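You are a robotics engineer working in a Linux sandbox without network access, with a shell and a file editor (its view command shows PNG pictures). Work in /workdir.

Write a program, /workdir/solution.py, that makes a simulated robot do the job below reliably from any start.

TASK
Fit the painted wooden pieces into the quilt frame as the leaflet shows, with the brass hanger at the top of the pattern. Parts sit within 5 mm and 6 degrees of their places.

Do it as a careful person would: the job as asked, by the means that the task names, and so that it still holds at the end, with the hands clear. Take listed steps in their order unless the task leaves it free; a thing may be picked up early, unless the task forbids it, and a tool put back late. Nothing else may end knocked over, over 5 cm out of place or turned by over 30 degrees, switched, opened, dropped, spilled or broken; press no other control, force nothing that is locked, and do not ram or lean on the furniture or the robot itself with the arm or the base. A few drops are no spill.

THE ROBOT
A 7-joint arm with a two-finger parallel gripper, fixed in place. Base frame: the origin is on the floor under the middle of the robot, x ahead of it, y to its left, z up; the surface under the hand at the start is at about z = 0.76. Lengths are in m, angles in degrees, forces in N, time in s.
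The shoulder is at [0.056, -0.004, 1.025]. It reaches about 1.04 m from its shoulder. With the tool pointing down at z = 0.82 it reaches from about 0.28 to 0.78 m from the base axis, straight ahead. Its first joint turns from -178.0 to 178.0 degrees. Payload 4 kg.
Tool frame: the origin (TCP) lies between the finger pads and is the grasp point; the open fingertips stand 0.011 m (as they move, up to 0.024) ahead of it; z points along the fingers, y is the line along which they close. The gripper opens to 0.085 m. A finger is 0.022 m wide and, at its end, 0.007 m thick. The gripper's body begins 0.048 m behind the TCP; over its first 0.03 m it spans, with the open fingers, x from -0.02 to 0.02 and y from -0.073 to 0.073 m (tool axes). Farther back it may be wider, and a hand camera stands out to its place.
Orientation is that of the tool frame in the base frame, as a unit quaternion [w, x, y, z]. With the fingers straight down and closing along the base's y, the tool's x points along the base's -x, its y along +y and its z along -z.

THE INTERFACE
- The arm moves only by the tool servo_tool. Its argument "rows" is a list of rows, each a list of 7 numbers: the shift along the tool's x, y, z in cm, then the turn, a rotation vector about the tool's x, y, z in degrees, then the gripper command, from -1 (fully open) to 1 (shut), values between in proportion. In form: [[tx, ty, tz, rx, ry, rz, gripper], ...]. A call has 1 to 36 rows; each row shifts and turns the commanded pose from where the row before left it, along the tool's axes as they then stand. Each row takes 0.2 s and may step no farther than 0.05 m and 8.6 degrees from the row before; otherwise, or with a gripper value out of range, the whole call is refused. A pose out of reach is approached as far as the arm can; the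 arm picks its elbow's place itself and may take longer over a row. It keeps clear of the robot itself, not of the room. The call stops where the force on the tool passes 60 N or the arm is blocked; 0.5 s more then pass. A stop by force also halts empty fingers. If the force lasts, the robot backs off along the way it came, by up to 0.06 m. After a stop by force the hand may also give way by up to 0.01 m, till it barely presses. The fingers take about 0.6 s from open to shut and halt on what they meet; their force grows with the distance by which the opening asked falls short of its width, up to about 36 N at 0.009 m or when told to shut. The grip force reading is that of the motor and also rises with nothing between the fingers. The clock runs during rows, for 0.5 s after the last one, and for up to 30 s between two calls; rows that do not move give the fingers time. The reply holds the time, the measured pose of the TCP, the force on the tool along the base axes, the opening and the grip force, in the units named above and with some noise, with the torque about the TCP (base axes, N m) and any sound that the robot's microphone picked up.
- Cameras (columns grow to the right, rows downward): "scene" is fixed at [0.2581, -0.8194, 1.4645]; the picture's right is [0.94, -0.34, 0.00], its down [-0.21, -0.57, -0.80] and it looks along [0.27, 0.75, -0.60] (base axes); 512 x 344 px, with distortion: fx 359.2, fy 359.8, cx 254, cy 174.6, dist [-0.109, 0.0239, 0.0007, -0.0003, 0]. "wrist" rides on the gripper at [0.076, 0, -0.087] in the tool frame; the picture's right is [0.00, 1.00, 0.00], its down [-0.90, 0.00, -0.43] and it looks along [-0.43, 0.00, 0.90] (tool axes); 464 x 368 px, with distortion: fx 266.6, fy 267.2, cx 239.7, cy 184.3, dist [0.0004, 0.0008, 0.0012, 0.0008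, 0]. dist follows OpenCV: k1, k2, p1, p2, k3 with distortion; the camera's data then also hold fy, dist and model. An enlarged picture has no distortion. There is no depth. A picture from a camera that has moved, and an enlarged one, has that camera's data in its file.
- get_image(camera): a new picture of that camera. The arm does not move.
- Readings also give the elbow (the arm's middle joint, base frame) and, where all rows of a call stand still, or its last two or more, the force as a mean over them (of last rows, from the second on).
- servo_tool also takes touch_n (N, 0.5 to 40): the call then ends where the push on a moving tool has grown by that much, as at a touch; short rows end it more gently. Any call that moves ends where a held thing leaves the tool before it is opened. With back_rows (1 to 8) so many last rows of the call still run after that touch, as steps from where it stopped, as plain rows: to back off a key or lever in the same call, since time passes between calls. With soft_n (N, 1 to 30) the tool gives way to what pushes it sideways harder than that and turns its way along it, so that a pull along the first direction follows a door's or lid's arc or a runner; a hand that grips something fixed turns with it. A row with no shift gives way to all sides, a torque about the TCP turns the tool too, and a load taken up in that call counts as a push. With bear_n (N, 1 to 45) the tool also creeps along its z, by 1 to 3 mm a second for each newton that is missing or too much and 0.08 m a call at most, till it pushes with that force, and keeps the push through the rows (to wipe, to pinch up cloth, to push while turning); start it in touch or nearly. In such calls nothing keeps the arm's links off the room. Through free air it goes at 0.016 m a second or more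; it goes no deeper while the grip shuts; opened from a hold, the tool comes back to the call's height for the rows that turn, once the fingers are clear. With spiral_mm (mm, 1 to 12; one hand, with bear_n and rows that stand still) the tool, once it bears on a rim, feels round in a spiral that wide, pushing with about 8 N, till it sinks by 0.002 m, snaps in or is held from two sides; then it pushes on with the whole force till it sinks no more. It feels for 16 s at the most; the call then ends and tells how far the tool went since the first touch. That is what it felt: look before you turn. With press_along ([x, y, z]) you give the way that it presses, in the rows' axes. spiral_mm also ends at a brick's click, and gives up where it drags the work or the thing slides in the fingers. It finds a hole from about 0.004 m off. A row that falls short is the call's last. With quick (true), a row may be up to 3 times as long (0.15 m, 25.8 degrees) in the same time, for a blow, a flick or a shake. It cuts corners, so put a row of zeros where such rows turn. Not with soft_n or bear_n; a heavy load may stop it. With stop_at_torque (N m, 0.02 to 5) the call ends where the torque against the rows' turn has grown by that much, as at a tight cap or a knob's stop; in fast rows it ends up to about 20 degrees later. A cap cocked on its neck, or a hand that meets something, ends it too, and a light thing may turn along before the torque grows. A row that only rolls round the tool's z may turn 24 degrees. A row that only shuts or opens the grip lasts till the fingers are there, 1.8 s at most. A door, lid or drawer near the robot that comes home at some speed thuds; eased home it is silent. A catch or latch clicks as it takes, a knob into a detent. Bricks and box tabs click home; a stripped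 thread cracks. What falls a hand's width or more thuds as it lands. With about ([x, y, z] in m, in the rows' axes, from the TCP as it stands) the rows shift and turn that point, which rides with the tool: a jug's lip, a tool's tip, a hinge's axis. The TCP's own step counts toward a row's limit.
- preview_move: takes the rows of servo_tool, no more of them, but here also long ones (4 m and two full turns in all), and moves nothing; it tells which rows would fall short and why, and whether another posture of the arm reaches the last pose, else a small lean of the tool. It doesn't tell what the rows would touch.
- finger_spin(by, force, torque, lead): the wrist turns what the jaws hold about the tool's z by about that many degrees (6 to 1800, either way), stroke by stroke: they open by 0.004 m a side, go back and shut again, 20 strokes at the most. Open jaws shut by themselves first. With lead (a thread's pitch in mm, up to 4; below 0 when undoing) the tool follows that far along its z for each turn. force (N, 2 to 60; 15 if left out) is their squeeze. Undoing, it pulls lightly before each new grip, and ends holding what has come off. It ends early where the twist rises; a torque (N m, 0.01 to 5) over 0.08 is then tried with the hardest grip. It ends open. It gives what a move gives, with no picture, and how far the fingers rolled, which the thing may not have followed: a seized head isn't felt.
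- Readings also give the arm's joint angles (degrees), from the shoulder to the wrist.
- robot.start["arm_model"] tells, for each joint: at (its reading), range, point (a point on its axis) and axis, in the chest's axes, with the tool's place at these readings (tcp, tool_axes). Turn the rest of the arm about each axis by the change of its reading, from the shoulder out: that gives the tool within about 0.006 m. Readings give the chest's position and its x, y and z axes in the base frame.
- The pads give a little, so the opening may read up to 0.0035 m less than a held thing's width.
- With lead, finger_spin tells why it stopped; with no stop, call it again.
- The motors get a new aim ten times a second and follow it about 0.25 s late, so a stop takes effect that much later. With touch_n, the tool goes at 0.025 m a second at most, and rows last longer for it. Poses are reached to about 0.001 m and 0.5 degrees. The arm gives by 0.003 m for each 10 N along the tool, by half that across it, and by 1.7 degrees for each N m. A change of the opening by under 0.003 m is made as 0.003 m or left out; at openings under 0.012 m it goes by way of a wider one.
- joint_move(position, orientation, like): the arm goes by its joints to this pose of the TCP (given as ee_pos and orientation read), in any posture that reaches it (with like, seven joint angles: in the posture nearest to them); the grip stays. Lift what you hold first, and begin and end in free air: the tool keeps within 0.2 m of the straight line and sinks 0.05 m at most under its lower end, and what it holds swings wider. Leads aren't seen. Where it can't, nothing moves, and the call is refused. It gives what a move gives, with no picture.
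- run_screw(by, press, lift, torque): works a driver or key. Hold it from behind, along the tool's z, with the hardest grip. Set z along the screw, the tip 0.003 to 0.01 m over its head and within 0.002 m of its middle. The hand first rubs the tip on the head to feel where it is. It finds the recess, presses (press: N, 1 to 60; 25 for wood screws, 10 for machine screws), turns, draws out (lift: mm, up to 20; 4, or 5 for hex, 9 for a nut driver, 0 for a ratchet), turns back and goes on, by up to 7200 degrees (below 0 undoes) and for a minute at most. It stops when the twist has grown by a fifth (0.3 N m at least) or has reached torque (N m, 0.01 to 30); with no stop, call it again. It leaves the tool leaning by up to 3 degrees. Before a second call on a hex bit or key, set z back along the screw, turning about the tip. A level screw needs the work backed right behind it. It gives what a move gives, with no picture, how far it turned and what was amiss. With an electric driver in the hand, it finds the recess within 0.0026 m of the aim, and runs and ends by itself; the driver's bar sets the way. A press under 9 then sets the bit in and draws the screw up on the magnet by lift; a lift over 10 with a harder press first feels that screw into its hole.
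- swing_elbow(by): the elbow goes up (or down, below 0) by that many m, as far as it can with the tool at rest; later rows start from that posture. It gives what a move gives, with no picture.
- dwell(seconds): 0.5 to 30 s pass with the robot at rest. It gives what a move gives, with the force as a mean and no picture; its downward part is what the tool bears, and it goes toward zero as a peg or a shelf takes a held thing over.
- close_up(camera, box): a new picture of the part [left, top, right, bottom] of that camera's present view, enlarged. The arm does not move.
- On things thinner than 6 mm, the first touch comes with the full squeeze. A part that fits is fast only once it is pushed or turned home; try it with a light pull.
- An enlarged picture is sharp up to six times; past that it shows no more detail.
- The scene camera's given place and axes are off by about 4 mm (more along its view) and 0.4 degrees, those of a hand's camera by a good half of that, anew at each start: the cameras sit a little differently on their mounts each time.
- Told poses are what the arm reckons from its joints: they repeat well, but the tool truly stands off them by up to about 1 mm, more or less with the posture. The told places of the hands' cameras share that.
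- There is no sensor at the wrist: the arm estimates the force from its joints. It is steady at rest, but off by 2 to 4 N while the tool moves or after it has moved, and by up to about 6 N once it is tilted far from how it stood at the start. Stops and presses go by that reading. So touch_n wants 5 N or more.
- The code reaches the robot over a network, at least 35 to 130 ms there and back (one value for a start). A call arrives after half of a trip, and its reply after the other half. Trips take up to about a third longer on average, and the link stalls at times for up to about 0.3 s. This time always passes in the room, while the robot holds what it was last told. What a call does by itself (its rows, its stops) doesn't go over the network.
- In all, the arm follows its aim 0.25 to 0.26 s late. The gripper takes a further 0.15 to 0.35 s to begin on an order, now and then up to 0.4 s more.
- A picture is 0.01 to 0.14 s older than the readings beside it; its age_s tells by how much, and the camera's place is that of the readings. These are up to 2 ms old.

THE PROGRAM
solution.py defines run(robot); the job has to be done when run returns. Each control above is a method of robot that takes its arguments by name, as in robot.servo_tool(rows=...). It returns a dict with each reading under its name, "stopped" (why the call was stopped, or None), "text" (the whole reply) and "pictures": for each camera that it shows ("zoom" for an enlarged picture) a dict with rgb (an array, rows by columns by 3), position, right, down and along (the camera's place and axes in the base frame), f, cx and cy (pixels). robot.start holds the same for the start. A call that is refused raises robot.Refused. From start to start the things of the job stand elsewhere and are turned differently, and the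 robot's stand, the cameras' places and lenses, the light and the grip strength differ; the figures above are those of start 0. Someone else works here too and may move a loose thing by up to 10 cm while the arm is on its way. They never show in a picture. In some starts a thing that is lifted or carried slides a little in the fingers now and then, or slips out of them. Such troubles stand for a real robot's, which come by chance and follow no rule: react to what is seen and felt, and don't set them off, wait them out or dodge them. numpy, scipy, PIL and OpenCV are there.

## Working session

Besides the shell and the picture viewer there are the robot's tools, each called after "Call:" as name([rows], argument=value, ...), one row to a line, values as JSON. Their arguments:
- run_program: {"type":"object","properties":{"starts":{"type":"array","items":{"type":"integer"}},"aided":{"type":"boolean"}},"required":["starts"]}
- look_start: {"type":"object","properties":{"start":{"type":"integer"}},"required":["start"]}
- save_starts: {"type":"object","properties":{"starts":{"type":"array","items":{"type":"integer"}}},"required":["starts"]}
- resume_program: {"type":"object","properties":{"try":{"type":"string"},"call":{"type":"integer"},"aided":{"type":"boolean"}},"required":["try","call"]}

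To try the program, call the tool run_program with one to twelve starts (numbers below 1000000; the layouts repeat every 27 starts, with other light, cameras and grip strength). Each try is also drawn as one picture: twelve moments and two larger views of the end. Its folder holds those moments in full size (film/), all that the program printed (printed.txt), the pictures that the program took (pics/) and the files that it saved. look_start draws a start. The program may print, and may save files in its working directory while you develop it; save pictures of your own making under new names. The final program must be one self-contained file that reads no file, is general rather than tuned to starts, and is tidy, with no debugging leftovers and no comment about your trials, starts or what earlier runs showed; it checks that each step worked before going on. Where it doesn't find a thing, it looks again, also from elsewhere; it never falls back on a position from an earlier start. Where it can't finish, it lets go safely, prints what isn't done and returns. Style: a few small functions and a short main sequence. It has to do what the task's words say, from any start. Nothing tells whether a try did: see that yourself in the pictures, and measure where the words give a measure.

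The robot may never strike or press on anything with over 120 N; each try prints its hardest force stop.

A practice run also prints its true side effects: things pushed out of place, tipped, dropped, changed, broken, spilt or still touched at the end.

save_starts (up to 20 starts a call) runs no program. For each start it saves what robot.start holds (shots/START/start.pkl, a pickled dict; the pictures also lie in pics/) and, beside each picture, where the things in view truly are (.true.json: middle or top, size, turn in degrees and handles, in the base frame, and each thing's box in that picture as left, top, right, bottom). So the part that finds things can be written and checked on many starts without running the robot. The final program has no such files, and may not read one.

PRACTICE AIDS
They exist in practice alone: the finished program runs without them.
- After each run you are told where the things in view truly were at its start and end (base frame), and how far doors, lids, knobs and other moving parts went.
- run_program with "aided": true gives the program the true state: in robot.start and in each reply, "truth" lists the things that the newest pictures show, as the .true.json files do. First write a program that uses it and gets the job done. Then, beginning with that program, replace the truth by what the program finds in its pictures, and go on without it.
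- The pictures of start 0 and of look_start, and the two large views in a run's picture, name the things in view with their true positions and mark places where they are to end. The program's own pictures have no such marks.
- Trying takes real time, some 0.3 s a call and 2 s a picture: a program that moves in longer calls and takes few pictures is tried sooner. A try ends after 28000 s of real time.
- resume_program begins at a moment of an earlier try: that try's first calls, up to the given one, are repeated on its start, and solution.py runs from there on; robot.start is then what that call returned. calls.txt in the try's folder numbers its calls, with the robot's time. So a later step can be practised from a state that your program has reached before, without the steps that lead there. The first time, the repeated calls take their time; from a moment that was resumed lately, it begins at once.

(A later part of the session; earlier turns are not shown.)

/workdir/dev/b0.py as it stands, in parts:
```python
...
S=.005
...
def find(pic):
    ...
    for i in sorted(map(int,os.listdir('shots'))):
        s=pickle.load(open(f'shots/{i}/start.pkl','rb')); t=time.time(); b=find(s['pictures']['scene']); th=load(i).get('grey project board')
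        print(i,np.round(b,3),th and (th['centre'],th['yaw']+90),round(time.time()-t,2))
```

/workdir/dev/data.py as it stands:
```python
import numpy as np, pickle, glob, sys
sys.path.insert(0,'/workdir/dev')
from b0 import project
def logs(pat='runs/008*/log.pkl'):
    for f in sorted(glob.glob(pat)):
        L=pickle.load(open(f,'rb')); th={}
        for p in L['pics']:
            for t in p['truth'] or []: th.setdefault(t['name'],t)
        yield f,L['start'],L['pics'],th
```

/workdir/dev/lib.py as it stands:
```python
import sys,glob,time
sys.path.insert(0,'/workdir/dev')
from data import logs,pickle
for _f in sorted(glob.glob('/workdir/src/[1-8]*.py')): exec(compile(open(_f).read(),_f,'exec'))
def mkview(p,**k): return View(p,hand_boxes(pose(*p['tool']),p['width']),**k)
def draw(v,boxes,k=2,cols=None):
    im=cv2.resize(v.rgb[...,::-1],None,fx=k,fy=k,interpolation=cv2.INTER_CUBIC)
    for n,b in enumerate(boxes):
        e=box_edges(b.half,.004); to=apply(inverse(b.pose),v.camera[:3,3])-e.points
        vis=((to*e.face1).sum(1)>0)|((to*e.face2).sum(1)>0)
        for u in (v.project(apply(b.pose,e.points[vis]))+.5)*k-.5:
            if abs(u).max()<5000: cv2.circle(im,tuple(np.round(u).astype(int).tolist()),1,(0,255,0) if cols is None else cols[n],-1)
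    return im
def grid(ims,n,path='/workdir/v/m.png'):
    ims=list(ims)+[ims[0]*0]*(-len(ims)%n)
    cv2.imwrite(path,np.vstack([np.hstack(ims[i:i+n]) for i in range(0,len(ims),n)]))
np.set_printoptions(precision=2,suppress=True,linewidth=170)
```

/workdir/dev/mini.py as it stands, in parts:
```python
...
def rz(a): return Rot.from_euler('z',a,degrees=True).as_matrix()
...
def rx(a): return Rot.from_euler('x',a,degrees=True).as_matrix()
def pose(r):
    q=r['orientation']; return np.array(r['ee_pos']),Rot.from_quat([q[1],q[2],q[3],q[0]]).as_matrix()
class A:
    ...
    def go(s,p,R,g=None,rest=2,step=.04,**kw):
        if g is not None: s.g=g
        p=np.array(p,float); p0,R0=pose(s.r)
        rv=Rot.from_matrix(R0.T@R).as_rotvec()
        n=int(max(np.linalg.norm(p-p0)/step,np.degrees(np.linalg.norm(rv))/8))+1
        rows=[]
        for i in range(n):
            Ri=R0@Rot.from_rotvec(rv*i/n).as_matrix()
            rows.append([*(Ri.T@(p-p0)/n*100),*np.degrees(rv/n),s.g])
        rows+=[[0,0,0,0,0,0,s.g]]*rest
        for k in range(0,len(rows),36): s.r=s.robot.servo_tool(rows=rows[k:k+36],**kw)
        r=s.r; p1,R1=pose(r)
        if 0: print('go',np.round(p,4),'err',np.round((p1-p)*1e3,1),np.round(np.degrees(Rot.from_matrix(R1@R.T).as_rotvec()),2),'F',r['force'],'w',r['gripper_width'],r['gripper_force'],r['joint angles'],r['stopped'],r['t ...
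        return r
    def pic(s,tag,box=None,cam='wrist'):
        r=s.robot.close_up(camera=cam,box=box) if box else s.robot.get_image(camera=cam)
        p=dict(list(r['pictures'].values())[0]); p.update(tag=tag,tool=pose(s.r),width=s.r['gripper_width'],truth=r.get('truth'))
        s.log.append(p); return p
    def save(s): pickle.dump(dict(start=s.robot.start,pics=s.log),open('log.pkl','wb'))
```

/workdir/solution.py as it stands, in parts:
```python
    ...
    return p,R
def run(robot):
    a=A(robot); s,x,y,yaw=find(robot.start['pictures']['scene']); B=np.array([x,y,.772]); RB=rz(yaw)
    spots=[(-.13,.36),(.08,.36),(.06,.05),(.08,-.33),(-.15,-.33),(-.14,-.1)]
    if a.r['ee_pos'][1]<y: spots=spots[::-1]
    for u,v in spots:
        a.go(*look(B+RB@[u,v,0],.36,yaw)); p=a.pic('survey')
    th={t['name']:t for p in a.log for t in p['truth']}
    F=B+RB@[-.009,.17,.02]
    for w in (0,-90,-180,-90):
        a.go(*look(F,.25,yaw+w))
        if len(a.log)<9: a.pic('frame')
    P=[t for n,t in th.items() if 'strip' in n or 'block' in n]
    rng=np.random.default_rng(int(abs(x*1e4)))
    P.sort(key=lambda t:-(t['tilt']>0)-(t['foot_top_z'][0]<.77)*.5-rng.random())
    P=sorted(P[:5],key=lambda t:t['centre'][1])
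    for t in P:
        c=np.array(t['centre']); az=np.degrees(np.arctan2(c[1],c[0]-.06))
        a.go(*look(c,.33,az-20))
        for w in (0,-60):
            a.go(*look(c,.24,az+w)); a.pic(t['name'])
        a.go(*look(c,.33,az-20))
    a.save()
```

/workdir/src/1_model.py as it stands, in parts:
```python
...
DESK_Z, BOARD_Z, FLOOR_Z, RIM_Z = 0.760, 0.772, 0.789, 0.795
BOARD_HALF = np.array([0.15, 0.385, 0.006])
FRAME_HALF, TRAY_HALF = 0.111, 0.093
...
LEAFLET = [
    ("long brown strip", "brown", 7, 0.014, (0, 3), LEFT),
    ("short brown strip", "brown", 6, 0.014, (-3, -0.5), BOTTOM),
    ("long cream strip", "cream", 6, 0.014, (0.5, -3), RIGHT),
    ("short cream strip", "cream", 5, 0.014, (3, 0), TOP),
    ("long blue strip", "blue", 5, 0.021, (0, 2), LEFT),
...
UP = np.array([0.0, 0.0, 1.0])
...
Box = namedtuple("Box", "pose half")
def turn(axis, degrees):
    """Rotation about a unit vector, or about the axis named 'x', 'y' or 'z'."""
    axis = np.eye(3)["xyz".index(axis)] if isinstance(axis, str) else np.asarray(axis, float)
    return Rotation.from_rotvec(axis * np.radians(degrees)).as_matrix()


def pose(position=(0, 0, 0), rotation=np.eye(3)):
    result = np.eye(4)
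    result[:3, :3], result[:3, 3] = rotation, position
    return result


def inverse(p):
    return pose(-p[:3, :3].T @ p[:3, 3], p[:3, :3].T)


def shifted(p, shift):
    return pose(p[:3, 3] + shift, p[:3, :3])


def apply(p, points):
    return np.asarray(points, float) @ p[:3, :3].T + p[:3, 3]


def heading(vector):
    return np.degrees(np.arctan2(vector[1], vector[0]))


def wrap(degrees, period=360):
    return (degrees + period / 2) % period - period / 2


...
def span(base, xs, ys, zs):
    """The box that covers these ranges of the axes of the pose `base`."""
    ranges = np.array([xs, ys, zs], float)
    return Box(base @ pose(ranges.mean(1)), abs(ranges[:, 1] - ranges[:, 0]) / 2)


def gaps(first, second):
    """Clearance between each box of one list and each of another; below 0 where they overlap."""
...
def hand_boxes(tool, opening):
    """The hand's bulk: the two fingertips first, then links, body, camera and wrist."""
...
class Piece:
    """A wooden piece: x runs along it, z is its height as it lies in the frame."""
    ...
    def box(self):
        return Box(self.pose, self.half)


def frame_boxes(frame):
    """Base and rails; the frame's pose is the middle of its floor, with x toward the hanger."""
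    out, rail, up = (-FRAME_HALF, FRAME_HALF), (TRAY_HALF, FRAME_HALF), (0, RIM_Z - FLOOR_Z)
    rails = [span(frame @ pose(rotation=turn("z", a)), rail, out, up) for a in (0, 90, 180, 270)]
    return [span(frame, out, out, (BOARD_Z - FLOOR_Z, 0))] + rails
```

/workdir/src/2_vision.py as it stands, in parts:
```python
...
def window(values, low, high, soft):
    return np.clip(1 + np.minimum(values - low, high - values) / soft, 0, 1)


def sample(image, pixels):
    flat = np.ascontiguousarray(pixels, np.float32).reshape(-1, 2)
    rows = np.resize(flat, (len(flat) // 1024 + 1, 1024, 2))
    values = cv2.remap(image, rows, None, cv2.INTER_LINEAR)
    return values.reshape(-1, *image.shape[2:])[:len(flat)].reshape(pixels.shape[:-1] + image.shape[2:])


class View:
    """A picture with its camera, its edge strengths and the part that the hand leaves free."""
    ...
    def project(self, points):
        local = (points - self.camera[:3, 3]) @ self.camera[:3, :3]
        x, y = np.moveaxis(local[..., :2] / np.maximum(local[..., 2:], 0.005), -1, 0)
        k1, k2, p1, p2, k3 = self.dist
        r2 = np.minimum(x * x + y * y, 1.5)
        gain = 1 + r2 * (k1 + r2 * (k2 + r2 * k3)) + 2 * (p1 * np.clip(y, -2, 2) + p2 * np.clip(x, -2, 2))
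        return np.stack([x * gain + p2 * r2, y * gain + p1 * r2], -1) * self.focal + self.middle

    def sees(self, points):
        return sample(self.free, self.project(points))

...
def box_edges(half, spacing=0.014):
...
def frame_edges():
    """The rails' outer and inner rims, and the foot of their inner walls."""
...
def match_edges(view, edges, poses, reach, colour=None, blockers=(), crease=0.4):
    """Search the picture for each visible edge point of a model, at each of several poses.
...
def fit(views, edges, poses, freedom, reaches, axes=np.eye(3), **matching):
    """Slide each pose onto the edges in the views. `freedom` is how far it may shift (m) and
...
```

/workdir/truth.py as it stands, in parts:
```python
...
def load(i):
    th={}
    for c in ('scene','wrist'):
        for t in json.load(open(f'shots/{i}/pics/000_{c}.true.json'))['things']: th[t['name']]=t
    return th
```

View /workdir/v/m.png

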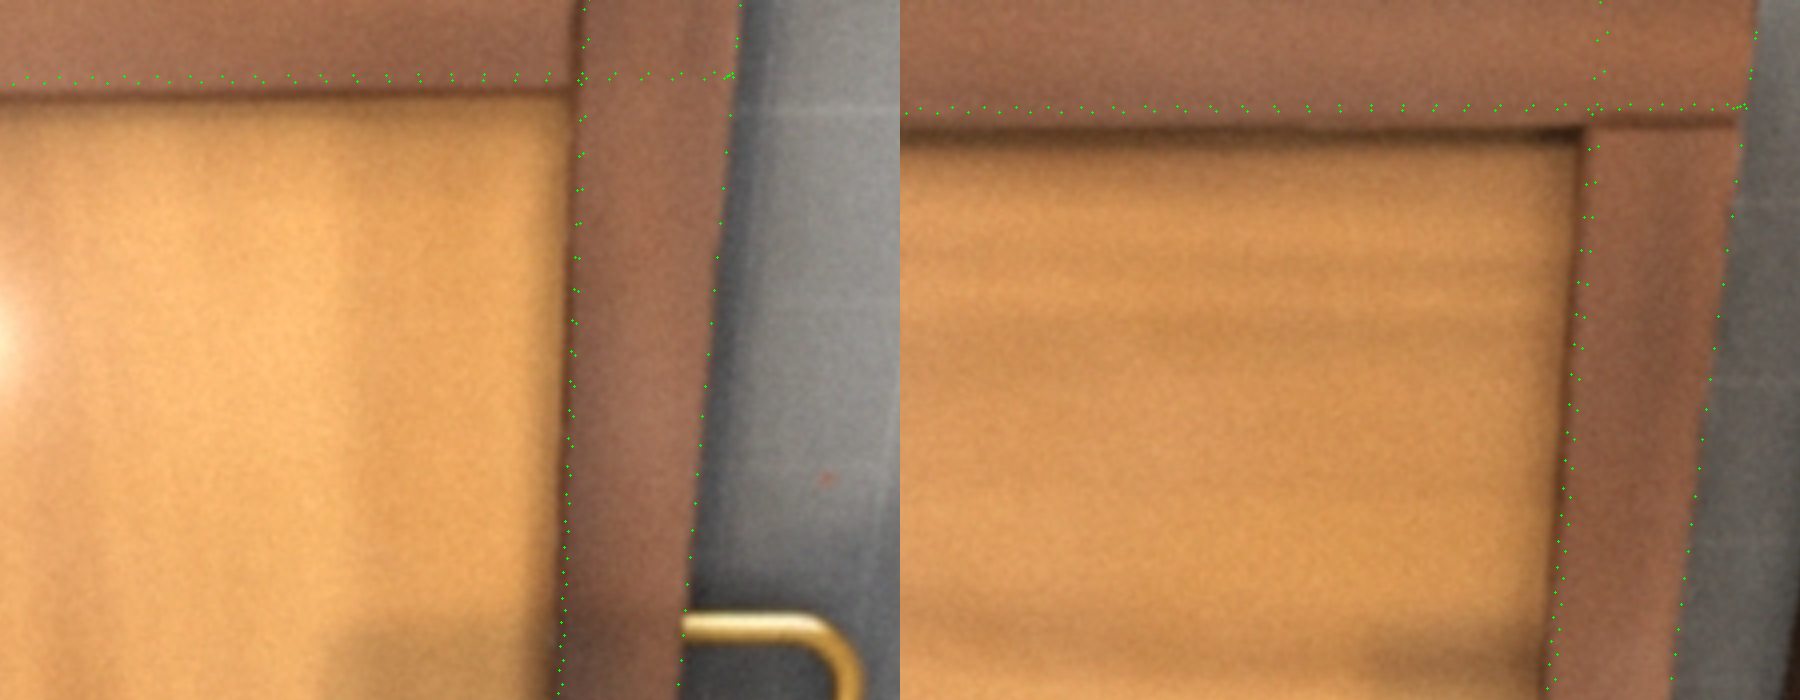

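```bash
cd /workdir; sed -i 's/^FRAME_HALF, TRAY_HALF = .*/FRAME_HALF, TRAY_HALF = 0.111, 0.092/' src/1_model.py
cat > src/3_find.py <<'E'


# ---------------------------------------------------------------- finding things

FLAT = (0.03, 0.03, 1e-5, 1e-5, 1e-5, 0.5)
FREE = (0.03, 0.03, 0.01, 0.3, 0.3, 0.5)
FACES_UP = (np.eye(3), turn("x", 90), turn("y", 90))


def ground_grid(base, xs, ys, step, z):
    x, y = np.meshgrid(np.arange(*xs, step), np.arange(*ys, step), indexing="ij")
    points = apply(base, np.dstack([x, y, 0 * x]))
    points[..., 2] = z
    return points


def best_matches(picture, step, template, reach, angles, count):
    """Cells and angles at which template(x, y), a map of weights, fits a plan view best."""
    x, y = np.meshgrid(*[np.arange(-int(reach / step), int(reach / step) + 1) * step] * 2, indexing="ij")
    scores = []
    for a in np.radians(angles):
        weights = template(x * np.cos(a) + y * np.sin(a), y * np.cos(a) - x * np.sin(a))
        scores.append(cv2.filter2D(picture, -1, weights.astype(np.float32), borderType=cv2.BORDER_CONSTANT))
    best, angle, matches = np.max(scores, 0), np.argmax(scores, 0), []
    for _ in range(count):
        cell = np.unravel_index(best.argmax(), best.shape)
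        matches.append((best[cell], cell, angles[angle[cell]]))
        cv2.circle(best, (int(cell[1]), int(cell[0])), int(0.022 / step), -1e9, -1)
    return matches


def wood_map(views, points):
    """Plan view: 1 on wood, -1 on grey and 0 where nothing was seen."""
    total, seen = 0, 1e-3
    for view in views:
        red, _, blue = np.moveaxis(sample(view.rgb, view.project(points)) / view.balance, -1, 0)
        total += view.sees(points) * np.clip(((red - blue) / (red + blue + 10) - 0.17) / 0.07, -1, 1)
        seen += view.sees(points)
    return (total / seen).astype(np.float32)


def spot_board(view):
    """Rough pose of the board, a grey rectangle on wood, with x pointing away from the robot."""
    def template(x, y):
        on = (abs(x) < BOARD_HALF[0]) & (abs(y) < BOARD_HALF[1])
        around = (abs(x) < BOARD_HALF[0] + 0.04) & (abs(y) < BOARD_HALF[1] + 0.04)
        return np.where(on, -1, 1.5 * around)

    points = ground_grid(np.eye(4), (-0.2, 1.2), (-1.1, 1.1), 0.005, BOARD_Z)
    wood = wood_map([view], points)
    wood[np.linalg.norm(points[..., :2], axis=-1) > 1.15] = 0
    (_, cell, angle), = best_matches(wood, 0.005, template, 0.47, np.arange(0, 180, 2), 1)
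    return pose(points[cell], turn("z", heading(points[cell]) + wrap(angle - heading(points[cell]), 180)))


def fit_board(views, board):
    edges = box_edges(BOARD_HALF)
    edges = Edges(*(x[edges.points[:, 2] > 0.005] for x in edges))
    top = pose(-UP * BOARD_HALF[2])
    starts = [board @ pose((x, y, 0)) @ top for x in (-0.012, 0, 0.012) for y in (-0.012, 0, 0.012)]
    poses, scores, _ = fit(views, edges, starts, FLAT, (12, 8, 5, 3, 2, 2))
    return poses[scores.argmax()] @ inverse(top)


def spot_frame(views, board):
    """The frame, a wooden square on the board, turned so that x points to its hanger."""
    def template(x, y):
        size = np.maximum(abs(x), abs(y))
        return np.where(size < FRAME_HALF, 1, -2 * (size < FRAME_HALF + 0.02))

    points = ground_grid(board, (-0.16, 0.16), (-0.4, 0.4), 0.004, RIM_Z)
    (_, cell, angle), = best_matches(wood_map(views, points), 0.004, template, 0.19, np.arange(0, 90, 3), 1)
    frame = pose([*points[cell][:2], FLOOR_Z], board[:3, :3] @ turn("z", angle))
    starts = [frame @ pose((x, y, 0)) for x in (-0.008, 0, 0.008) for y in (-0.008, 0, 0.008)]
    poses, scores, _ = fit(views, frame_edges(), starts, FLAT, (8, 5, 3, 2, 2), crease=0)
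    turned = [poses[scores.argmax()] @ pose(rotation=turn("z", a)) for a in (0, 90, 180, 270)]
    return max(turned, key=lambda f: brass_beyond(views, f)), scores.max()


def brass_beyond(views, frame):
    """How much of a brass loop shows outside the rail that the frame's x points to."""
    points = ground_grid(frame, (FRAME_HALF + 0.003, FRAME_HALF + 0.036), (-0.026, 0.026), 0.001, FLOOR_Z - 0.008)
    brass, seen = 0, 1
    for view in views:
        rgb = (sample(view.rgb, view.project(points)) / view.balance / 255).astype(np.float32)
        hue, sat, _ = cv2.split(cv2.cvtColor(rgb, cv2.COLOR_RGB2HSV))
        brass += (view.sees(points) * window(hue, 35, 60, 4) * window(sat, 0.35, 1, 0.1)).sum()
        seen += view.sees(points).sum()
    return brass / seen


def spot_piece(views, piece, points, step, count):
    """Places in a plan view, with headings, where the piece's paint stands out in its shape."""
    def template(x, y):
        outside = np.maximum(abs(x) - piece.half[0], abs(y) - piece.half[1])
        inner, ring = outside < 0, (outside > 0.003) & (outside < 0.014)
        return inner / inner.sum() - ring / ring.sum()

    seen = [view.sees(points) for view in views]
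    paint = sum(s * sample(v.paint(piece.colour)[..., 1], v.project(points)) for s, v in zip(seen, views))
    paint = paint / (sum(seen) + 0.01)
    matches = best_matches(paint, step, template, piece.half[0] + 0.025, np.arange(0, 180, 7.5), count)
    base = heading(points[1, 0] - points[0, 0])
    return [(points[cell], base + angle) for score, cell, angle in matches if score > 0.06]


def underside(box):
    return box.pose[2, 3] - abs(box.pose[2, :3]) @ box.half


def resting(half, position, rotation, support):
    return pose([*position[:2], support + abs(rotation[2]) @ half], rotation)


def levelled(rotation):
    """The nearest rotation with a face down, and how many degrees away it is."""
    axis = abs(rotation[2]).argmax()
    normal = rotation[:, axis] * np.sign(rotation[2, axis])
    pivot, tilt = np.cross(normal, UP), np.degrees(np.arccos(min(1, normal[2])))
    return turn(pivot / (np.linalg.norm(pivot) + 1e-12), tilt) @ rotation, tilt


def guesses(piece, position, yaw, support):
    """Ways in which the piece may lie about a place: on any face, or leaning."""
    stubby = piece.half[0] < 0.03
    leans = [np.eye(3)] + [turn("x", a) for a in (-30, 30)]
    leans += [turn("y", s * np.degrees(0.007 / max(piece.half[0], 0.02))) for s in (-1, 1)]
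    yaws = yaw + (np.arange(0, 180, 22.5) if stubby else np.array([-4, 4]))
    return [resting(piece.half, position, turn("z", a) @ lean @ face, support)
            for a in yaws for lean in leans for face in FACES_UP[:3 if stubby else 2]]


def fit_piece(views, piece, starts, scene):
    """The best pose near the starts that keeps out of other things, and its score."""
    edges, solids = box_edges(piece.half), scene.solids(piece)
    poses, scores, _ = fit(views, edges, starts, FREE, (9, 6, 4, 3, 2), colour=piece.colour)
    poses = poses[np.argsort(-scores)[:8]]
    flat = [resting(piece.half, p[:3, 3], levelled(p[:3, :3])[0], scene.support(p[:3, 3])) for p in poses]
    near = [b for b, gap in zip(solids, gaps([Box(p, piece.half) for p in poses], solids).min(0)) if gap < 0.03]
    poses, scores, _ = fit(views, edges, [*flat, *poses], [FLAT] * len(flat) + [FREE] * len(poses),
                           (4, 3, 2, 2, 2), colour=piece.colour, blockers=near)
    overlap = -gaps([Box(p, piece.half) for p in poses], solids).min(1)
    scores *= np.repeat([1, 0.92], len(flat)) * window(overlap, -1, 0.002, 0.01)
    return poses[scores.argmax()], scores.max()


def search_piece(views, piece, scene, area):
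    """Look for the piece all over an area, given as a grid of points 3 mm apart."""
    found = [(None, 0)]
    for position, yaw in spot_piece(views, piece, area, 0.003, 4):
        seeing = [view for view in views if view.sees(position[None])[0] > 0.5]
        if seeing:
            found.append(fit_piece(seeing, piece, guesses(piece, position, yaw, scene.support(position)), scene))
    return max(found, key=lambda f: f[1])
E
cat > src/4_scene.py <<'E'


class Scene:
    """What is known of the desk: board, frame, pieces and the tall things behind the board."""

    def __init__(self, board):
        self.board, self.frame = board, None
        self.pieces = [Piece(*row) for row in LEAFLET]

    def support(self, point):
        if self.frame is not None and (abs(apply(inverse(self.frame), point)[:2]) < TRAY_HALF).all():
            return FLOOR_Z
        return BOARD_Z if (abs(apply(inverse(self.board), point)[:2]) < BOARD_HALF[:2]).all() else DESK_Z

    def solids(self, without=None):
        boxes = [span(np.eye(4), (-2, 2), (-2, 2), (0, DESK_Z)), Box(shifted(self.board, -UP * BOARD_HALF[2]), BOARD_HALF)]
        boxes += frame_boxes(self.frame) if self.frame is not None else []
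        return boxes + [p.box for p in self.pieces if p is not without and p.pose is not None]
E
cat > dev/t_find.py <<'E'
from lib import *
def describe(P,half):
    R=P[:3,:3]; lev,tilt=levelled(R); t=np.degrees(np.arccos(min(1,abs(R[2,2]))))
    return t
def cmp(p,P,t):
    if P is None: return 'NONE',True
    d=(P[:3,3]-t['centre'])*1e3; tl=describe(P,p.half); tt=min(t['tilt'],180-t['tilt'])
    dy=wrap(heading(P[:3,0])-t['yaw'],90 if p.half[0]<.015 else 180)
    bad=abs(d).max()>4 or abs(tl-tt)>7 or (abs(dy)>5 and abs(P[2,0])<.7)
    return f"d{d.round(1)} yaw{dy:.0f} tilt {tl:.0f}/{tt}",bad
if __name__=='__main__':
  ims=[]
  for f,s,L,th in logs():
    t0=time.time()
    board=spot_board(View(s['pictures']['scene']))
    V=[mkview(p) for p in L if p['tag']=='survey']
    board=fit_board(V,board); b=th['grey project board']
    sc=Scene(board); sc.frame,fs=spot_frame(V,board); fr=th['quilt frame']
    print(f,'board',(board[:2,3]-b['centre'][:2])*1e3,round(heading(board[:,0])-b['yaw']-90,1),'frame',(apply(sc.frame,[.017,0,0])[:2]-fr['centre'][:2])*1e3,round(heading(sc.frame[:,0])-fr['yaw']-90,1),round(fs,2),np.array([brass_beyond(V,sc.frame@pose(rotation=turn('z',a))) for a in (0,90,180,270)]))
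    area=ground_grid(board,(-.36,.3),(-.58,.58),.003,.78); S=[]
    for p in sc.pieces:
        P,score=search_piece(V,p,sc,area); p.pose=P; S.append(score)
        txt,bad=cmp(p,P,th[p.name])
        if bad: print('   survey',p.name,round(score,2),txt)
    print('   scores',np.array(S),round(time.time()-t0,1))
    for p in sc.pieces:
        W=[mkview(q) for q in L if q['tag']==p.name]
        if not W or p.pose is None: continue
        P,score=fit_piece(W,p,[p.pose]+guesses(p,p.pose[:3,3],heading(p.pose[:,0]),sc.support(p.pose[:3,3])),sc)
        txt,bad=cmp(p,P,th[p.name])
        if bad or len(sys.argv)>1: print('   close',p.name,round(score,2),txt,'BAD'*int(bad))
E
python dev/t_find.py
```

```text
runs/008_start1/log.pkl board [-559.41  447.43] -2.0 frame [-733.56 -125.06] -2.0 0.0 [0. 0. 0. 0.]
   survey long brown strip 0 NONE
   survey short brown strip 0 NONE
   survey long cream strip 0 NONE
   survey short cream strip 0 NONE
   survey long blue strip 0 NONE
   survey short blue strip 0 NONE
   survey long orange strip 0.28 d[-212.   760.9  -11.5] yaw3 tilt 0/0
   survey short orange strip 0 NONE
   survey long teal strip 0 NONE
   survey short teal strip 0 NONE
   survey long yellow strip 0 NONE
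   survey short yellow strip 0 NONE
   survey red center block 0 NONE
   scores [0.   0.   0.   0.   0.   0.   0.28 0.   0.   0.   0.   0.   0.  ] 4.0
runs/008_start10/log.pkl board [-536.19  634.32] -3.0 frame [-748.01   75.34] -3.0 0.0 [0. 0. 0. 0.]
   survey long brown strip 0 NONE
   survey short brown strip 0 NONE
   survey long cream strip 0 NONE
   survey short cream strip 0 NONE
   survey long blue strip 0 NONE
   survey short blue strip 0 NONE
   survey long orange strip 0 NONE
   survey short orange strip 0 NONE
   survey long teal strip 0 NONE
   survey short teal strip 0 NONE
   survey long yellow strip 0 NONE
   survey short yellow strip 0 NONE
   survey red center block 0 NONE
   scores [0 0 0 0 0 0 0 0 0 0 0 0 0] 2.9
runs/008_start11/log.pkl board [-550.81  101.87] 1.0 frame [-753.9  -462.61] 1.0 0.0 [0. 0. 0. 0.]
   survey long brown strip 0 NONE
   survey short brown strip 0 NONE
   survey long cream strip 0 NONE
   survey short cream strip 0 NONE
   survey long blue strip 0 NONE
   survey short blue strip 0 NONE
   survey long orange strip 0.15 d[-224.5 -192.4   -0.1] yaw-3 tilt 87/0
   survey short orange strip 0.1 d[-106.4 -312.4   -2.5] yaw-8 tilt 0/90
   survey long teal strip 0 NONE
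   survey short teal strip 0 NONE
   survey long yellow strip 0 NONE
   survey short yellow strip 0 NONE
   survey red center block 0 NONE
   scores [0.   0.   0.   0.   0.   0.   0.15 0.1  0.   0.   0.   0.   0.  ] 3.3
   close short orange strip 0.0 d[-106.4 -312.4   -2.5] yaw-8 tilt 0/90 BAD
runs/008_start15/log.pkl board [-555.68  -31.19] 0.0 frame [-655.21 -622.74] 0.0 0.0 [0. 0. 0. 0.]
   survey long brown strip 0 NONE
   survey short brown strip 0 NONE
   survey long cream strip 0 NONE
   survey short cream strip 0 NONE
   survey long blue strip 0 NONE
   survey short blue strip 0 NONE
   survey long orange strip 0 NONE
   survey short orange strip 0 NONE
   survey long teal strip 0 NONE
   survey short teal strip 0 NONE
   survey long yellow strip 0 NONE
   survey short yellow strip 0 NONE
   survey red center block 0 NONE
   scores [0 0 0 0 0 0 0 0 0 0 0 0 0] 3.0
runs/008_start20/log.pkl board [-528.37 -369.38] -163.0 frame [-535.2  -104.52] -163.0 0.0 [0. 0. 0. 0.]
   survey long brown strip 0.06 d[-187.  -500.5  -12. ] yaw90 tilt 0/0
   survey short brown strip 0.0 d[-395.    64.6   -6. ] yaw3 tilt 6/0
   survey long cream strip 0 NONE
   survey short cream strip 0 NONE
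   survey long blue strip 0.46 d[-269.6 -119.3  -11.5] yaw-40 tilt 0/0
   survey short blue strip 0 NONE
   survey long orange strip 0.18 d[-241.2 -305.8   -4.5] yaw35 tilt 8/0
   survey short orange strip 0.13 d[-139.7 -379.6  -11.3] yaw-2 tilt 4/0
   survey long teal strip 0 NONE
   survey short teal strip 0 NONE
   survey long yellow strip 0.28 d[-169.8 -299.1    3.4] yaw-52 tilt 78/0
   survey short yellow strip 0.27 d[-150.9 -878.3   -7.8] yaw8 tilt 88/0
   survey red center block 0.17 d[-273.7 -197.9    8.9] yaw4 tilt 19/90
   scores [0.06 0.   0.   0.   0.46 0.   0.18 0.13 0.   0.   0.28 0.27 0.17] 4.8
   close long orange strip 0.0 d[-241.2 -305.8  -11.5] yaw35 tilt 0/0 BAD
   close red center block 0.0 d[-273.7 -197.9    7. ] yaw4 tilt 0/90 BAD
runs/008_start23/log.pkl board [-554.19   31.32] 1.0 frame [-776.01 -526.66] 1.0 0.0 [0. 0. 0. 0.]
   survey long brown strip 0 NONE
   survey short brown strip 0 NONE
   survey long cream strip 0 NONE
   survey short cream strip 0 NONE
   survey long blue strip 0 NONE
   survey short blue strip 0 NONE
   survey long orange strip 0 NONE
   survey short orange strip 0.19 d[ -99.1 -247.1    2.7] yaw-74 tilt 84/9
   survey long teal strip 0 NONE
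   survey short teal strip 0 NONE
   survey long yellow strip 0 NONE
   survey short yellow strip 0 NONE
   survey red center block 0 NONE
   scores [0.   0.   0.   0.   0.   0.   0.   0.19 0.   0.   0.   0.   0.  ] 3.3
   close short orange strip 0.15 d[ -95.1 -225.6    6.9] yaw-71 tilt 80/9 BAD
runs/008_start26/log.pkl board [196.24 901.65] -4.0 frame [-358.6  683. ] -4.0 0.0 [0. 0. 0. 0.]
   survey long brown strip 0 NONE
   survey short brown strip 0 NONE
   survey long cream strip 0 NONE
   survey short cream strip 0 NONE
   survey long blue strip 0 NONE
   survey short blue strip 0 NONE
   survey long orange strip 0 NONE
   survey short orange strip 0 NONE
   survey long teal strip 0 NONE
   survey short teal strip 0 NONE
   survey long yellow strip 0 NONE
   survey short yellow strip 0 NONE
   survey red center block 0 NONE
   scores [0 0 0 0 0 0 0 0 0 0 0 0 0] 3.2
runs/008_start3/log.pkl board [-294.95  583.11] -3.0 frame [-793.17  252.95] -3.0 0.0 [0. 0. 0. 0.]
   survey long brown strip 0 NONE
   survey short brown strip 0 NONE
   survey long cream strip 0 NONE
   survey short cream strip 0 NONE
   survey long blue strip 0 NONE
   survey short blue strip 0 NONE
   survey long orange strip 0 NONE
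   survey short orange strip 0 NONE
   survey long teal strip 0 NONE
   survey short teal strip 0 NONE
   survey long yellow strip 0 NONE
   survey short yellow strip 0 NONE
   survey red center block 0 NONE
   scores [0 0 0 0 0 0 0 0 0 0 0 0 0] 3.0
runs/008_start8/log.pkl board [-353.19 -292.92] 8.4 frame [-257.73 -640.78] 69.4 0.1 [0. 0. 0. 0.]
   survey long brown strip 0.38 d[ -87.  -124.1    4. ] yaw90 tilt 74/0
   survey short brown strip 0.17 d[-187.3  379.9  -12. ] yaw-0 tilt 0/0
   survey long cream strip 0.32 d[ -141.3 -1046.5    -6. ] yaw80 tilt 90/0
   survey short cream strip 0.16 d[-125.6 -201.1   -0. ] yaw73 tilt 90/38
   survey long blue strip 0.49 d[-154.1 -133.7    2.1] yaw-16 tilt 5/0
   survey short blue strip 0.26 d[  1.6 -28.8 -15.3] yaw-0 tilt 1/0
   survey short orange strip 0.43 d[ 0.4 -0.5 -1.6] yaw-0 tilt 75/16
   survey short teal strip 0 NONE
   survey long yellow strip 0.28 d[-202.5 -293.7   20.8] yaw-11 tilt 76/0
   survey short yellow strip 0.21 d[-321.1 -820.5   14.3] yaw1 tilt 90/0
   scores [0.38 0.17 0.32 0.16 0.49 0.26 0.57 0.43 0.68 0.   0.28 0.21 0.63] 6.6
   close short cream strip 0.24 d[-133.7 -192.6   -6. ] yaw73 tilt 0/38 BAD
   close short blue strip 0.05 d[ -2.  -22.3 -11.5] yaw-0 tilt 0/0 BAD
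   close short orange strip 0.54 d[-0.3 -0.1 -0.2] yaw0 tilt 5/16 BAD
   close short yellow strip 0.0 d[-321.1 -820.5   15. ] yaw1 tilt 90/0 BAD
```

```bash
cd /workdir; python - <<'E'
import re
s=open('src/3_find.py').read()
s=s.replace("return np.where(on, -1, 1.5 * around)","return np.where(on, -1, 2.5 * around)")
s=s.replace("""    wood[np.linalg.norm(points[..., :2], axis=-1) > 1.15] = 0
""","""    patches = cv2.morphologyEx(np.uint8(wood > 0), cv2.MORPH_OPEN, np.ones((3, 3)))
    outline = max(cv2.findContours(patches, cv2.RETR_EXTERNAL, cv2.CHAIN_APPROX_SIMPLE)[0], key=cv2.contourArea)
    wood *= cv2.fillConvexPoly(np.zeros_like(wood), cv2.convexHull(outline), 1)
""")
open('src/3_find.py','w').write(s)
E
cat > dev/t_board.py <<'E'
from lib import *
import os,b0
out=[]
for i in sorted(map(int,os.listdir('shots'))):
    s=pickle.load(open(f'shots/{i}/start.pkl','rb')); b=spot_board(View(s['pictures']['scene'])); _,x,y,a=b0.find(s['pictures']['scene'])
    out.append((i,int(1e3*np.hypot(b[0,3]-x,b[1,3]-y)),int(heading(b[:,0])-a)))
print(out)
E
python dev/t_board.py; python dev/t_find.py | cut -c1-150 | head -60
```

```text
[(0, 0, 0), (1, 53, -26), (2, 4, -1), (3, 100, -39), (4, 0, 0), (5, 280, 0), (6, 0, 0), (7, 190, -1), (8, 5, 0), (9, 289, 8), (10, 0, 0), (11, 0, 0), (12, 4, 0), (13, 4, -2), (14, 350, 2), (15, 0, 0), (16, 0, 0), (17, 0, 0), (18, 11, 2), (19, 4, 0), (20, 7, 1), (21, 5, 0), (22, 116, -34), (23, 305, -8), (24, 0, 0), (25, 0, 0), (26, 0, 0), (27, 0, 0), (28, 0, 1), (37, 129, -25), (54, 9, -1), (1000, 11, -2), (1001, 0, 0), (2002, 5, 0), (50003, 130, -42), (123456, 4, 0), (999999, 0, 2)]
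runs/008_start1/log.pkl board [ 48.14 -41.51] -24.9 frame [-0.85 -1.26] 0.2 0.67 [0.23 0.   0.   0.  ]
   survey long cream strip 0.52 d[ 0.4 -0.  -1.5] yaw0 tilt 11/0
   survey short blue strip 0.42 d[-1.2 -0.7  4.5] yaw1 tilt 0/8
   survey short orange strip 0 NONE
   survey long yellow strip 0.47 d[ 73.7 718.    4.5] yaw-38 tilt 0/21
   survey short yellow strip 0.4 d[ 281.5 -234.1  -10.2] yaw-24 tilt 87/0
   scores [0.59 0.61 0.52 0.71 0.61 0.42 0.65 0.   0.73 0.54 0.47 0.4  0.7 ] 7.4
   close short blue strip 0.36 d[-2.   0.2  4.5] yaw-1 tilt 0/8 BAD
   close long yellow strip 0.0 d[ 73.7 718.    4.5] yaw-38 tilt 0/21 BAD
runs/008_start10/log.pkl board [ 0.96 -2.87] -0.4 frame [ 0.42 -4.8 ] 0.3 0.39 [0.24 0.   0.   0.  ]
   survey short cream strip 0.69 d[-0.8 -2.1  3.5] yaw-1 tilt 7/0
   survey long blue strip 0.44 d[-0.7 -0.8  6.4] yaw-1 tilt 5/0
   survey short blue strip 0.54 d[ 1.1 -1.9  4.5] yaw0 tilt 0/0
   survey long teal strip 0.45 d[ 0.6 -1.7  4.6] yaw-0 tilt 0/0
   survey short teal strip 0.67 d[ 1.  -4.1  0.5] yaw0 tilt 0/0
   survey long yellow strip 0.48 d[-1.2 -1.8  5.8] yaw-2 tilt 10/0
   survey short yellow strip 0.56 d[-2.2 -2.9  4.5] yaw-3 tilt 2/0
   survey red center block 0.61 d[-0.7 -1.9  4. ] yaw-3 tilt 4/0
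   scores [0.48 0.38 0.57 0.69 0.44 0.54 0.56 0.51 0.45 0.67 0.48 0.56 0.61] 7.9
   close short teal strip 0.45 d[ 1.1 -1.6  5.1] yaw1 tilt 3/0 BAD
   close long yellow strip 0.58 d[ 0.2 -2.5  4.2] yaw-1 tilt 11/0 BAD
runs/008_start11/log.pkl board [ 1.48 -0.72] -0.1 frame [ 1.44 -1.14] 0.1 0.64 [0.26 0.   0.   0.01]
   survey short orange strip 0 NONE
   survey short teal strip 0.71 d[ 2.  -1.4  4.9] yaw-0 tilt 90/90
   scores [0.56 0.51 0.72 0.72 0.61 0.57 0.6  0.   0.61 0.71 0.58 0.72 0.62] 7.7
runs/008_start15/log.pkl board [-2.72  1.37] -0.3 frame [-2.92  0.63] -0.4 0.68 [0.26 0.   0.   0.  ]
   survey long brown strip 0.26 d[ 214.1 -145.9  -12. ] yaw89 tilt 0/0
   survey long cream strip 0.43 d[ 407.5 -857.6   -1.7] yaw82 tilt 22/22
   survey short orange strip 0 NONE
   survey short teal strip 0.12 d[ 196.5 -932.2   16.5] yaw-67 tilt 68/0
   scores [0.26 0.46 0.43 0.56 0.51 0.41 0.54 0.   0.56 0.12 0.58 0.58 0.49] 8.0
   close long cream strip 0.0 d[ 407.5 -857.6   -9. ] yaw81 tilt 0/22 BAD
   close short blue strip 0.25 d[-0.1  0.9 -4.9] yaw-1 tilt 7/8 BAD
   close short teal strip 0.0 d[ 196.5 -932.2   11. ] yaw-67 tilt 90/0 BAD
runs/008_start20/log.pkl board [-0.15  0.11] 0.3 frame [-1.48  0.1 ] 0.3 0.71 [0.24 0.   0.   0.  ]
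   survey long brown strip 0.41 d[ 209.4 -142.5   -3.4] yaw-89 tilt 36/0
   survey short brown strip 0.64 d[-192.5  513.    -0. ] yaw-89 tilt 0/0
   survey short teal strip 0 NONE
   scores [0.41 0.64 0.65 0.71 0.58 0.65 0.57 0.6  0.67 0.   0.79 0.68 0.62] 8.7
runs/008_start23/log.pkl board [ -86.7  -307.02] -7.9 frame [-219.19 -644.25] -90.3 0.14 [0.22 0.21 0.   0.  ]
   survey long brown strip 0.4 d[  92.2 -559.8    0.2] yaw-89 tilt 9/0
   survey short brown strip 0.36 d[  7.3 343.7  15.4] yaw5 tilt 78/0
   survey long cream strip 0.47 d[-102.2 -610.    -0. ] yaw-89 tilt 0/0
   survey short cream strip 0.17 d[ -63.6 -405.2   -0. ] yaw68 tilt 0/0
   survey short blue strip 0.7 d[-1.5 -4.7  0.5] yaw1 tilt 0/0
   survey short orange strip 0.18 d[-2.5 -4.6 -0.7] yaw1 tilt 88/9
   survey long teal strip 0.32 d[-0.6 14.8 25.6] yaw-0 tilt 8/90
   survey short teal strip 0.05 d[ -87.8 -684.9    1.4] yaw69 tilt 89/0
   survey long yellow strip 0.69 d[-1.  -4.9 -0.3] yaw-0 tilt 16/18
   survey short yellow strip 0 NONE
   survey red center block 0.63 d[-2.3 -4.3 -0. ] yaw-9 tilt 90/90
   scores [0.4  0.36 0.47 0.17 0.69 0.7  0.59 0.18 0.32 0.05 0.69 0.   0.63] 8.3
   close short brown strip 0.0 d[  7.3 343.7  -6. ] yaw4 tilt 90/0 BAD
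   close short orange strip 0.26 d[-4.3 -2.5  2.5] yaw1 tilt 75/9 BAD
   close long teal strip 0.0 d[-3.6  1.1 12. ] yaw1 tilt 90/90 BAD
runs/008_start26/log.pkl board [-2.62  0.58] -0.5 frame [-2.31  0.77] -0.6 0.63 [0.27 0.   0.   0.  ]
   survey long cream strip 0.66 d[-11.1   5.4  16.4] yaw2 tilt 15/21
   survey short cream strip 0.81 d[558.5 326.2  -0. ] yaw76 tilt 0/0
   survey short orange strip 0 NONE
   scores [0.62 0.5  0.66 0.81 0.59 0.65 0.63 0.   0.7  0.67 0.66 0.7  0.55] 8.0
```

```bash
cd /workdir; python - <<'E'
s=open('src/3_find.py').read()
a=s.index('def spot_board'); b=s.index('def fit_board')
s=s[:a]+'''def spot_board(view):
    """Rough pose of the board: grey on wood, with the frame on its left half and x to the back."""
    def template(x, y):
        on = (abs(x) < BOARD_HALF[0]) & (abs(y) < BOARD_HALF[1])
        around = (abs(x) < BOARD_HALF[0] + 0.04) & (abs(y) < BOARD_HALF[1] + 0.04)
        frame = (abs(x) < FRAME_HALF) & (abs(y - BOARD_HALF[1] / 2 + 0.02) < FRAME_HALF)
        return np.where(on, 2 * frame - 1, 1.5 * around)

    points = ground_grid(np.eye(4), (-0.2, 1.2), (-1.1, 1.1), 0.005, BOARD_Z)
    wood = wood_map([view], points)
    patches = cv2.morphologyEx(np.uint8(wood > 0), cv2.MORPH_OPEN, np.ones((3, 3)))
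    outline = max(cv2.findContours(patches, cv2.RETR_EXTERNAL, cv2.CHAIN_APPROX_SIMPLE)[0], key=cv2.contourArea)
    wood *= cv2.fillConvexPoly(np.zeros_like(wood), cv2.convexHull(outline), 1)
    (_, cell, angle), = best_matches(wood, 0.005, template, 0.47, np.arange(-100, 101, 2), 1)
    return pose(points[cell], turn("z", angle))


'''+s[b:]
s=s.replace('''def brass_beyond''','''def calibrate(views, frame):
    """Where the hand's camera truly sits, from views of the frame taken all around it."""
    edges, found = frame_edges(), np.zeros(11)
    prior = np.diag(1 / np.array([1, 1, 1] + [0.001] * 3 + [0.0015] * 3 + [0.5, 0.5]) ** 2)
    for reach in (8, 6, 4, 3, 2, 2, 2):
        mount = pose(found[3:6], Rotation.from_rotvec(found[6:9]).as_matrix())
        fitted = pose(frame[:3, 3] + [*found[:2], 0], turn("z", np.degrees(found[2])) @ frame[:3, :3])
        normal, wish = prior.copy(), -prior @ found
        for view in views:
            view.camera = view.told @ mount
            eye, axes = view.camera[:3, 3], view.camera[:3, :3]
            _, n, points, slope, offset, clear, weight = match_edges(view, edges, fitted[None], reach, crease=0)
            blur = np.eye(2)[np.minimum(edges.line[n] % 3, 1)]
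            rows = np.c_[slope[:, :2], np.cross(points - fitted[:3, 3], slope)[:, 2],
                         -slope @ axes, -np.cross(points - eye, slope) @ axes, blur]
            offset = offset - blur @ found[9:]
            w = weight * clear / (1 + (offset / (0.3 * reach)) ** 2)
            normal += rows.T @ (rows * w[:, None])
            wish += rows.T @ (w * offset)
        found += np.linalg.solve(normal, wish)
    return mount, fitted


def brass_beyond''')
open('src/3_find.py','w').write(s)
E
python dev/t_board.py
cat dev/mini.py > solution.py; cat src/1_model.py src/2_vision.py src/3_find.py >> solution.py; python - <<'E'
s=open('solution.py').read()
s=s.replace("def pose(r):","def rpose(r):").replace("pose(s.r)","rpose(s.r)").replace("p1,R1=pose(r)","p1,R1=rpose(r)")
s+='''
def run(robot):
    out=open('out.txt','w')
    def P(*a): print(*a,file=out,flush=True)
    np.set_printoptions(precision=2,suppress=True,linewidth=170)
    a=A(robot); F=np.array([.607,.1665,0]); Rf=rz(-5)
    def view(tag,box=None):
        p=a.pic(tag,box); return View(p,hand_boxes(pose(*p['tool']),p['width']))
    a.go(F+[0,0,1],Rf@rz(-90)@D)
    a.r=robot.swing_elbow(by=.3); P(a.r['joint angles'])
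    V=[]
    for w in (-90,-180,-270,-180):
        a.go(F+[0,0,.96],Rf@rz(w)@D); P(a.r['joint angles'])
        if len(V)<3: V.append(view('frame'))
    mount,frame=calibrate(V,pose(F+[0,0,FLOOR_Z],Rf)); P('mount',mount[:3,3]*1e3,frame[:3,3]*1e3,heading(frame[:,0]))
    Rf=frame[:3,:3]; R=Rf@rz(180)@D
    # tracking test
    a.go(F+[0,0,.87],R); c0=rpose(a.r); cmd=np.zeros(3)
    for d in [(.3,0,0)]*4+[(-.3,0,0)]*5+[(0,.3,0)]*4+[(0,-.3,0)]*4+[(0,0,-10),(0,0,-10),(0,0,-2),(0,0,-2),(0,0,0),(0,0,24),(0,0,-24),(2,0,0),(-2,0,0),(0,2,0),(0,-2,0)]:
        cmd+=d; r=a.r=robot.servo_tool(rows=[[*(R.T@d/10),0,0,0,-1]]); p,Rm=rpose(r)
        P(d,(p-c0[0])*1e3-cmd,np.degrees(Rot.from_matrix(Rm@c0[1].T).as_rotvec()))
    # brown
    S=np.array([.594,.318,0]); a.go(S+[0,0,.93],R,.1); v=view('b'); v.camera=v.told@mount
    half=np.array([.091,.013,.007]); T,sc,_=fit([v],box_edges(half),[pose(S+[0,0,.779],Rf)],FLAT,(6,4,3,2,2),colour='brown'); T=T[0]; P(T[:3,3]*1e3,heading(T[:,0]),sc)
    G=pose([0,0,.007-.0065+.024],rz(180)@D)
    def goT(T,**k):
        r=a.go(T[:3,3],T[:3,:3],**k); p,Rm=rpose(r); P('go',(p-T[:3,3])*1e3,np.degrees(Rot.from_matrix(Rm@T[:3,:3].T).as_rotvec()),r['force'],r['gripper_width'],r['gripper_force'],r['stopped'])
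    goT(shifted(T@G,UP*.03)); goT(T@G,step=.01); goT(T@G); goT(T@G,g=1,rest=5); view('grip'); goT(shifted(T@G,UP*.06),step=.02)
    goal=frame@pose([0,.072,.007])
    goT(shifted(goal@G,UP*.05)); goT(shifted(goal@G,UP*.011),step=.02); goT(shifted(goal@G,UP*.011)); view('hover'); view('hover',[140,0,340,160])
    goT(shifted(goal@G,UP*.0003),step=.002,rest=0,touch_n=6); view('down'); view('down',[140,0,340,160])
    goal=frame@pose([0,.081,.0075]); goT(goal@G,step=.001); view('push'); view('push',[140,0,340,160])
    goT(goal@G,g=.2,rest=5); goT(shifted(goal@G,UP*.06),step=.02,g=.2)
    for x in (.092,-.092):
        cam=apply(frame,[x,.079,0]); a.go([cam[0],cam[1],.87]-Rf@[.075,0,0],R,-1,rest=3); view('end'); view('end',[190,17,290,97])
    a.go([.5,-.2,.90],R); a.go([.42,-.25,.90],rz(90-18)@D,.39)
    u,v=View(robot.start['pictures']['scene']).project(np.array([.42,-.25,.94]))
    a.pic('side',[int(u)-55,int(v)-45,int(u)+55,int(v)+40],'scene')
    a.go([.42,-.25,.90],rz(0-18)@D,.39); a.pic('side',[int(u)-55,int(v)-45,int(u)+55,int(v)+40],'scene')
    a.save()
'''
open('solution.py','w').write(s)
E
```

```text
[(0, 0, 2), (1, 4, 0), (2, 7, -2), (3, 7, 0), (4, 4, 0), (5, 5, 0), (6, 0, 0), (7, 5, 0), (8, 5, 0), (9, 7, 0), (10, 0, 0), (11, 0, 0), (12, 4, 0), (13, 4, -2), (14, 0, 0), (15, 5, 0), (16, 0, 0), (17, 5, 0), (18, 4, 0), (19, 7, 0), (20, 7, 2), (21, 5, 0), (22, 5, 0), (23, 5, 0), (24, 7, 0), (25, 0, 0), (26, 0, 0), (27, 7, 2), (28, 5, 2), (37, 0, 0), (54, 5, 0), (1000, 5, 0), (1001, 0, 0), (2002, 0, 0), (50003, 0, 0), (123456, 4, 0), (999999, 0, 2)]
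```

Call:
run_program(starts=[0], aided=true)

```text
start 0: the program ran to its end; ended at 79 s after 70 calls; force stops 0; side effects: none; picture: runs/009_start0/film.png
truly, at the start (base frame, m): red center block middle [0.694, -0.437, 0.773], turned -9.0 degrees; short yellow strip middle [0.734, 0.306, 0.787], turned -5.0 degrees; long yellow strip middle [0.557, -0.154, 0.787], turned 143.0 degrees; short teal strip middle [0.444, 0.404, 0.775], turned -76.0 degrees; long teal strip middle [0.643, -0.328, 0.787], turned -90.0 degrees; short orange strip middle [0.48, -0.168, 0.782], turned -95.0 degrees; long orange strip middle [0.454, -0.375, 0.782], turned -131.0 degrees; short blue strip middle [0.398, -0.245, 0.773], turned 83.0 degrees; long blue strip middle [0.652, -0.207, 0.782], turned -95.0 degrees; short cream strip middle [0.589, -0.259, 0.779], turned -95.0 degrees; long cream strip middle [0.674, 0.362, 0.779], turned -5.0 degrees; short brown strip middle [0.705, -0.222, 0.779], turned -95.0 degrees; long brown strip middle [0.594, 0.318, 0.779], turned -5.0 degrees; grey project board middle [0.601, -0.004, 0.766], turned -95.0 degrees; quilt frame middle [0.624, 0.165, 0.783], turned -95.0 degrees
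truly, at the end (base frame, m): red center block middle [0.694, -0.437, 0.773], turned -9.0 degrees; short yellow strip middle [0.734, 0.306, 0.787], turned -5.0 degrees; long yellow strip middle [0.557, -0.154, 0.787], turned 143.0 degrees; short teal strip middle [0.444, 0.404, 0.775], turned -76.0 degrees; long teal strip middle [0.643, -0.328, 0.787], turned -90.0 degrees; short orange strip middle [0.481, -0.168, 0.782], turned -95.0 degrees; long orange strip middle [0.454, -0.375, 0.782], turned -131.0 degrees; short blue strip middle [0.398, -0.245, 0.773], turned 83.0 degrees; long blue strip middle [0.652, -0.207, 0.782], turned -95.0 degrees; short cream strip middle [0.589, -0.259, 0.779], turned -95.0 degrees; long cream strip middle [0.674, 0.362, 0.779], turned -5.0 degrees; short brown strip middle [0.705, -0.222, 0.779], turned -95.0 degrees; long brown strip middle [0.614, 0.245, 0.796], turned -5.0 degrees; expired member card middle [0.52, -0.534, 0.76], turned -90.0 degrees; grey project board middle [0.601, -0.004, 0.766], turned -95.0 degrees; blunt pencil middle [0.421, -0.587, 0.764], turned -96.0 degrees
truly, parts that move: coin tube rack slides from 0 (shut) to 40 (open) mm: -0 at the start, -0 to -0 on the way, -0 at the end
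```

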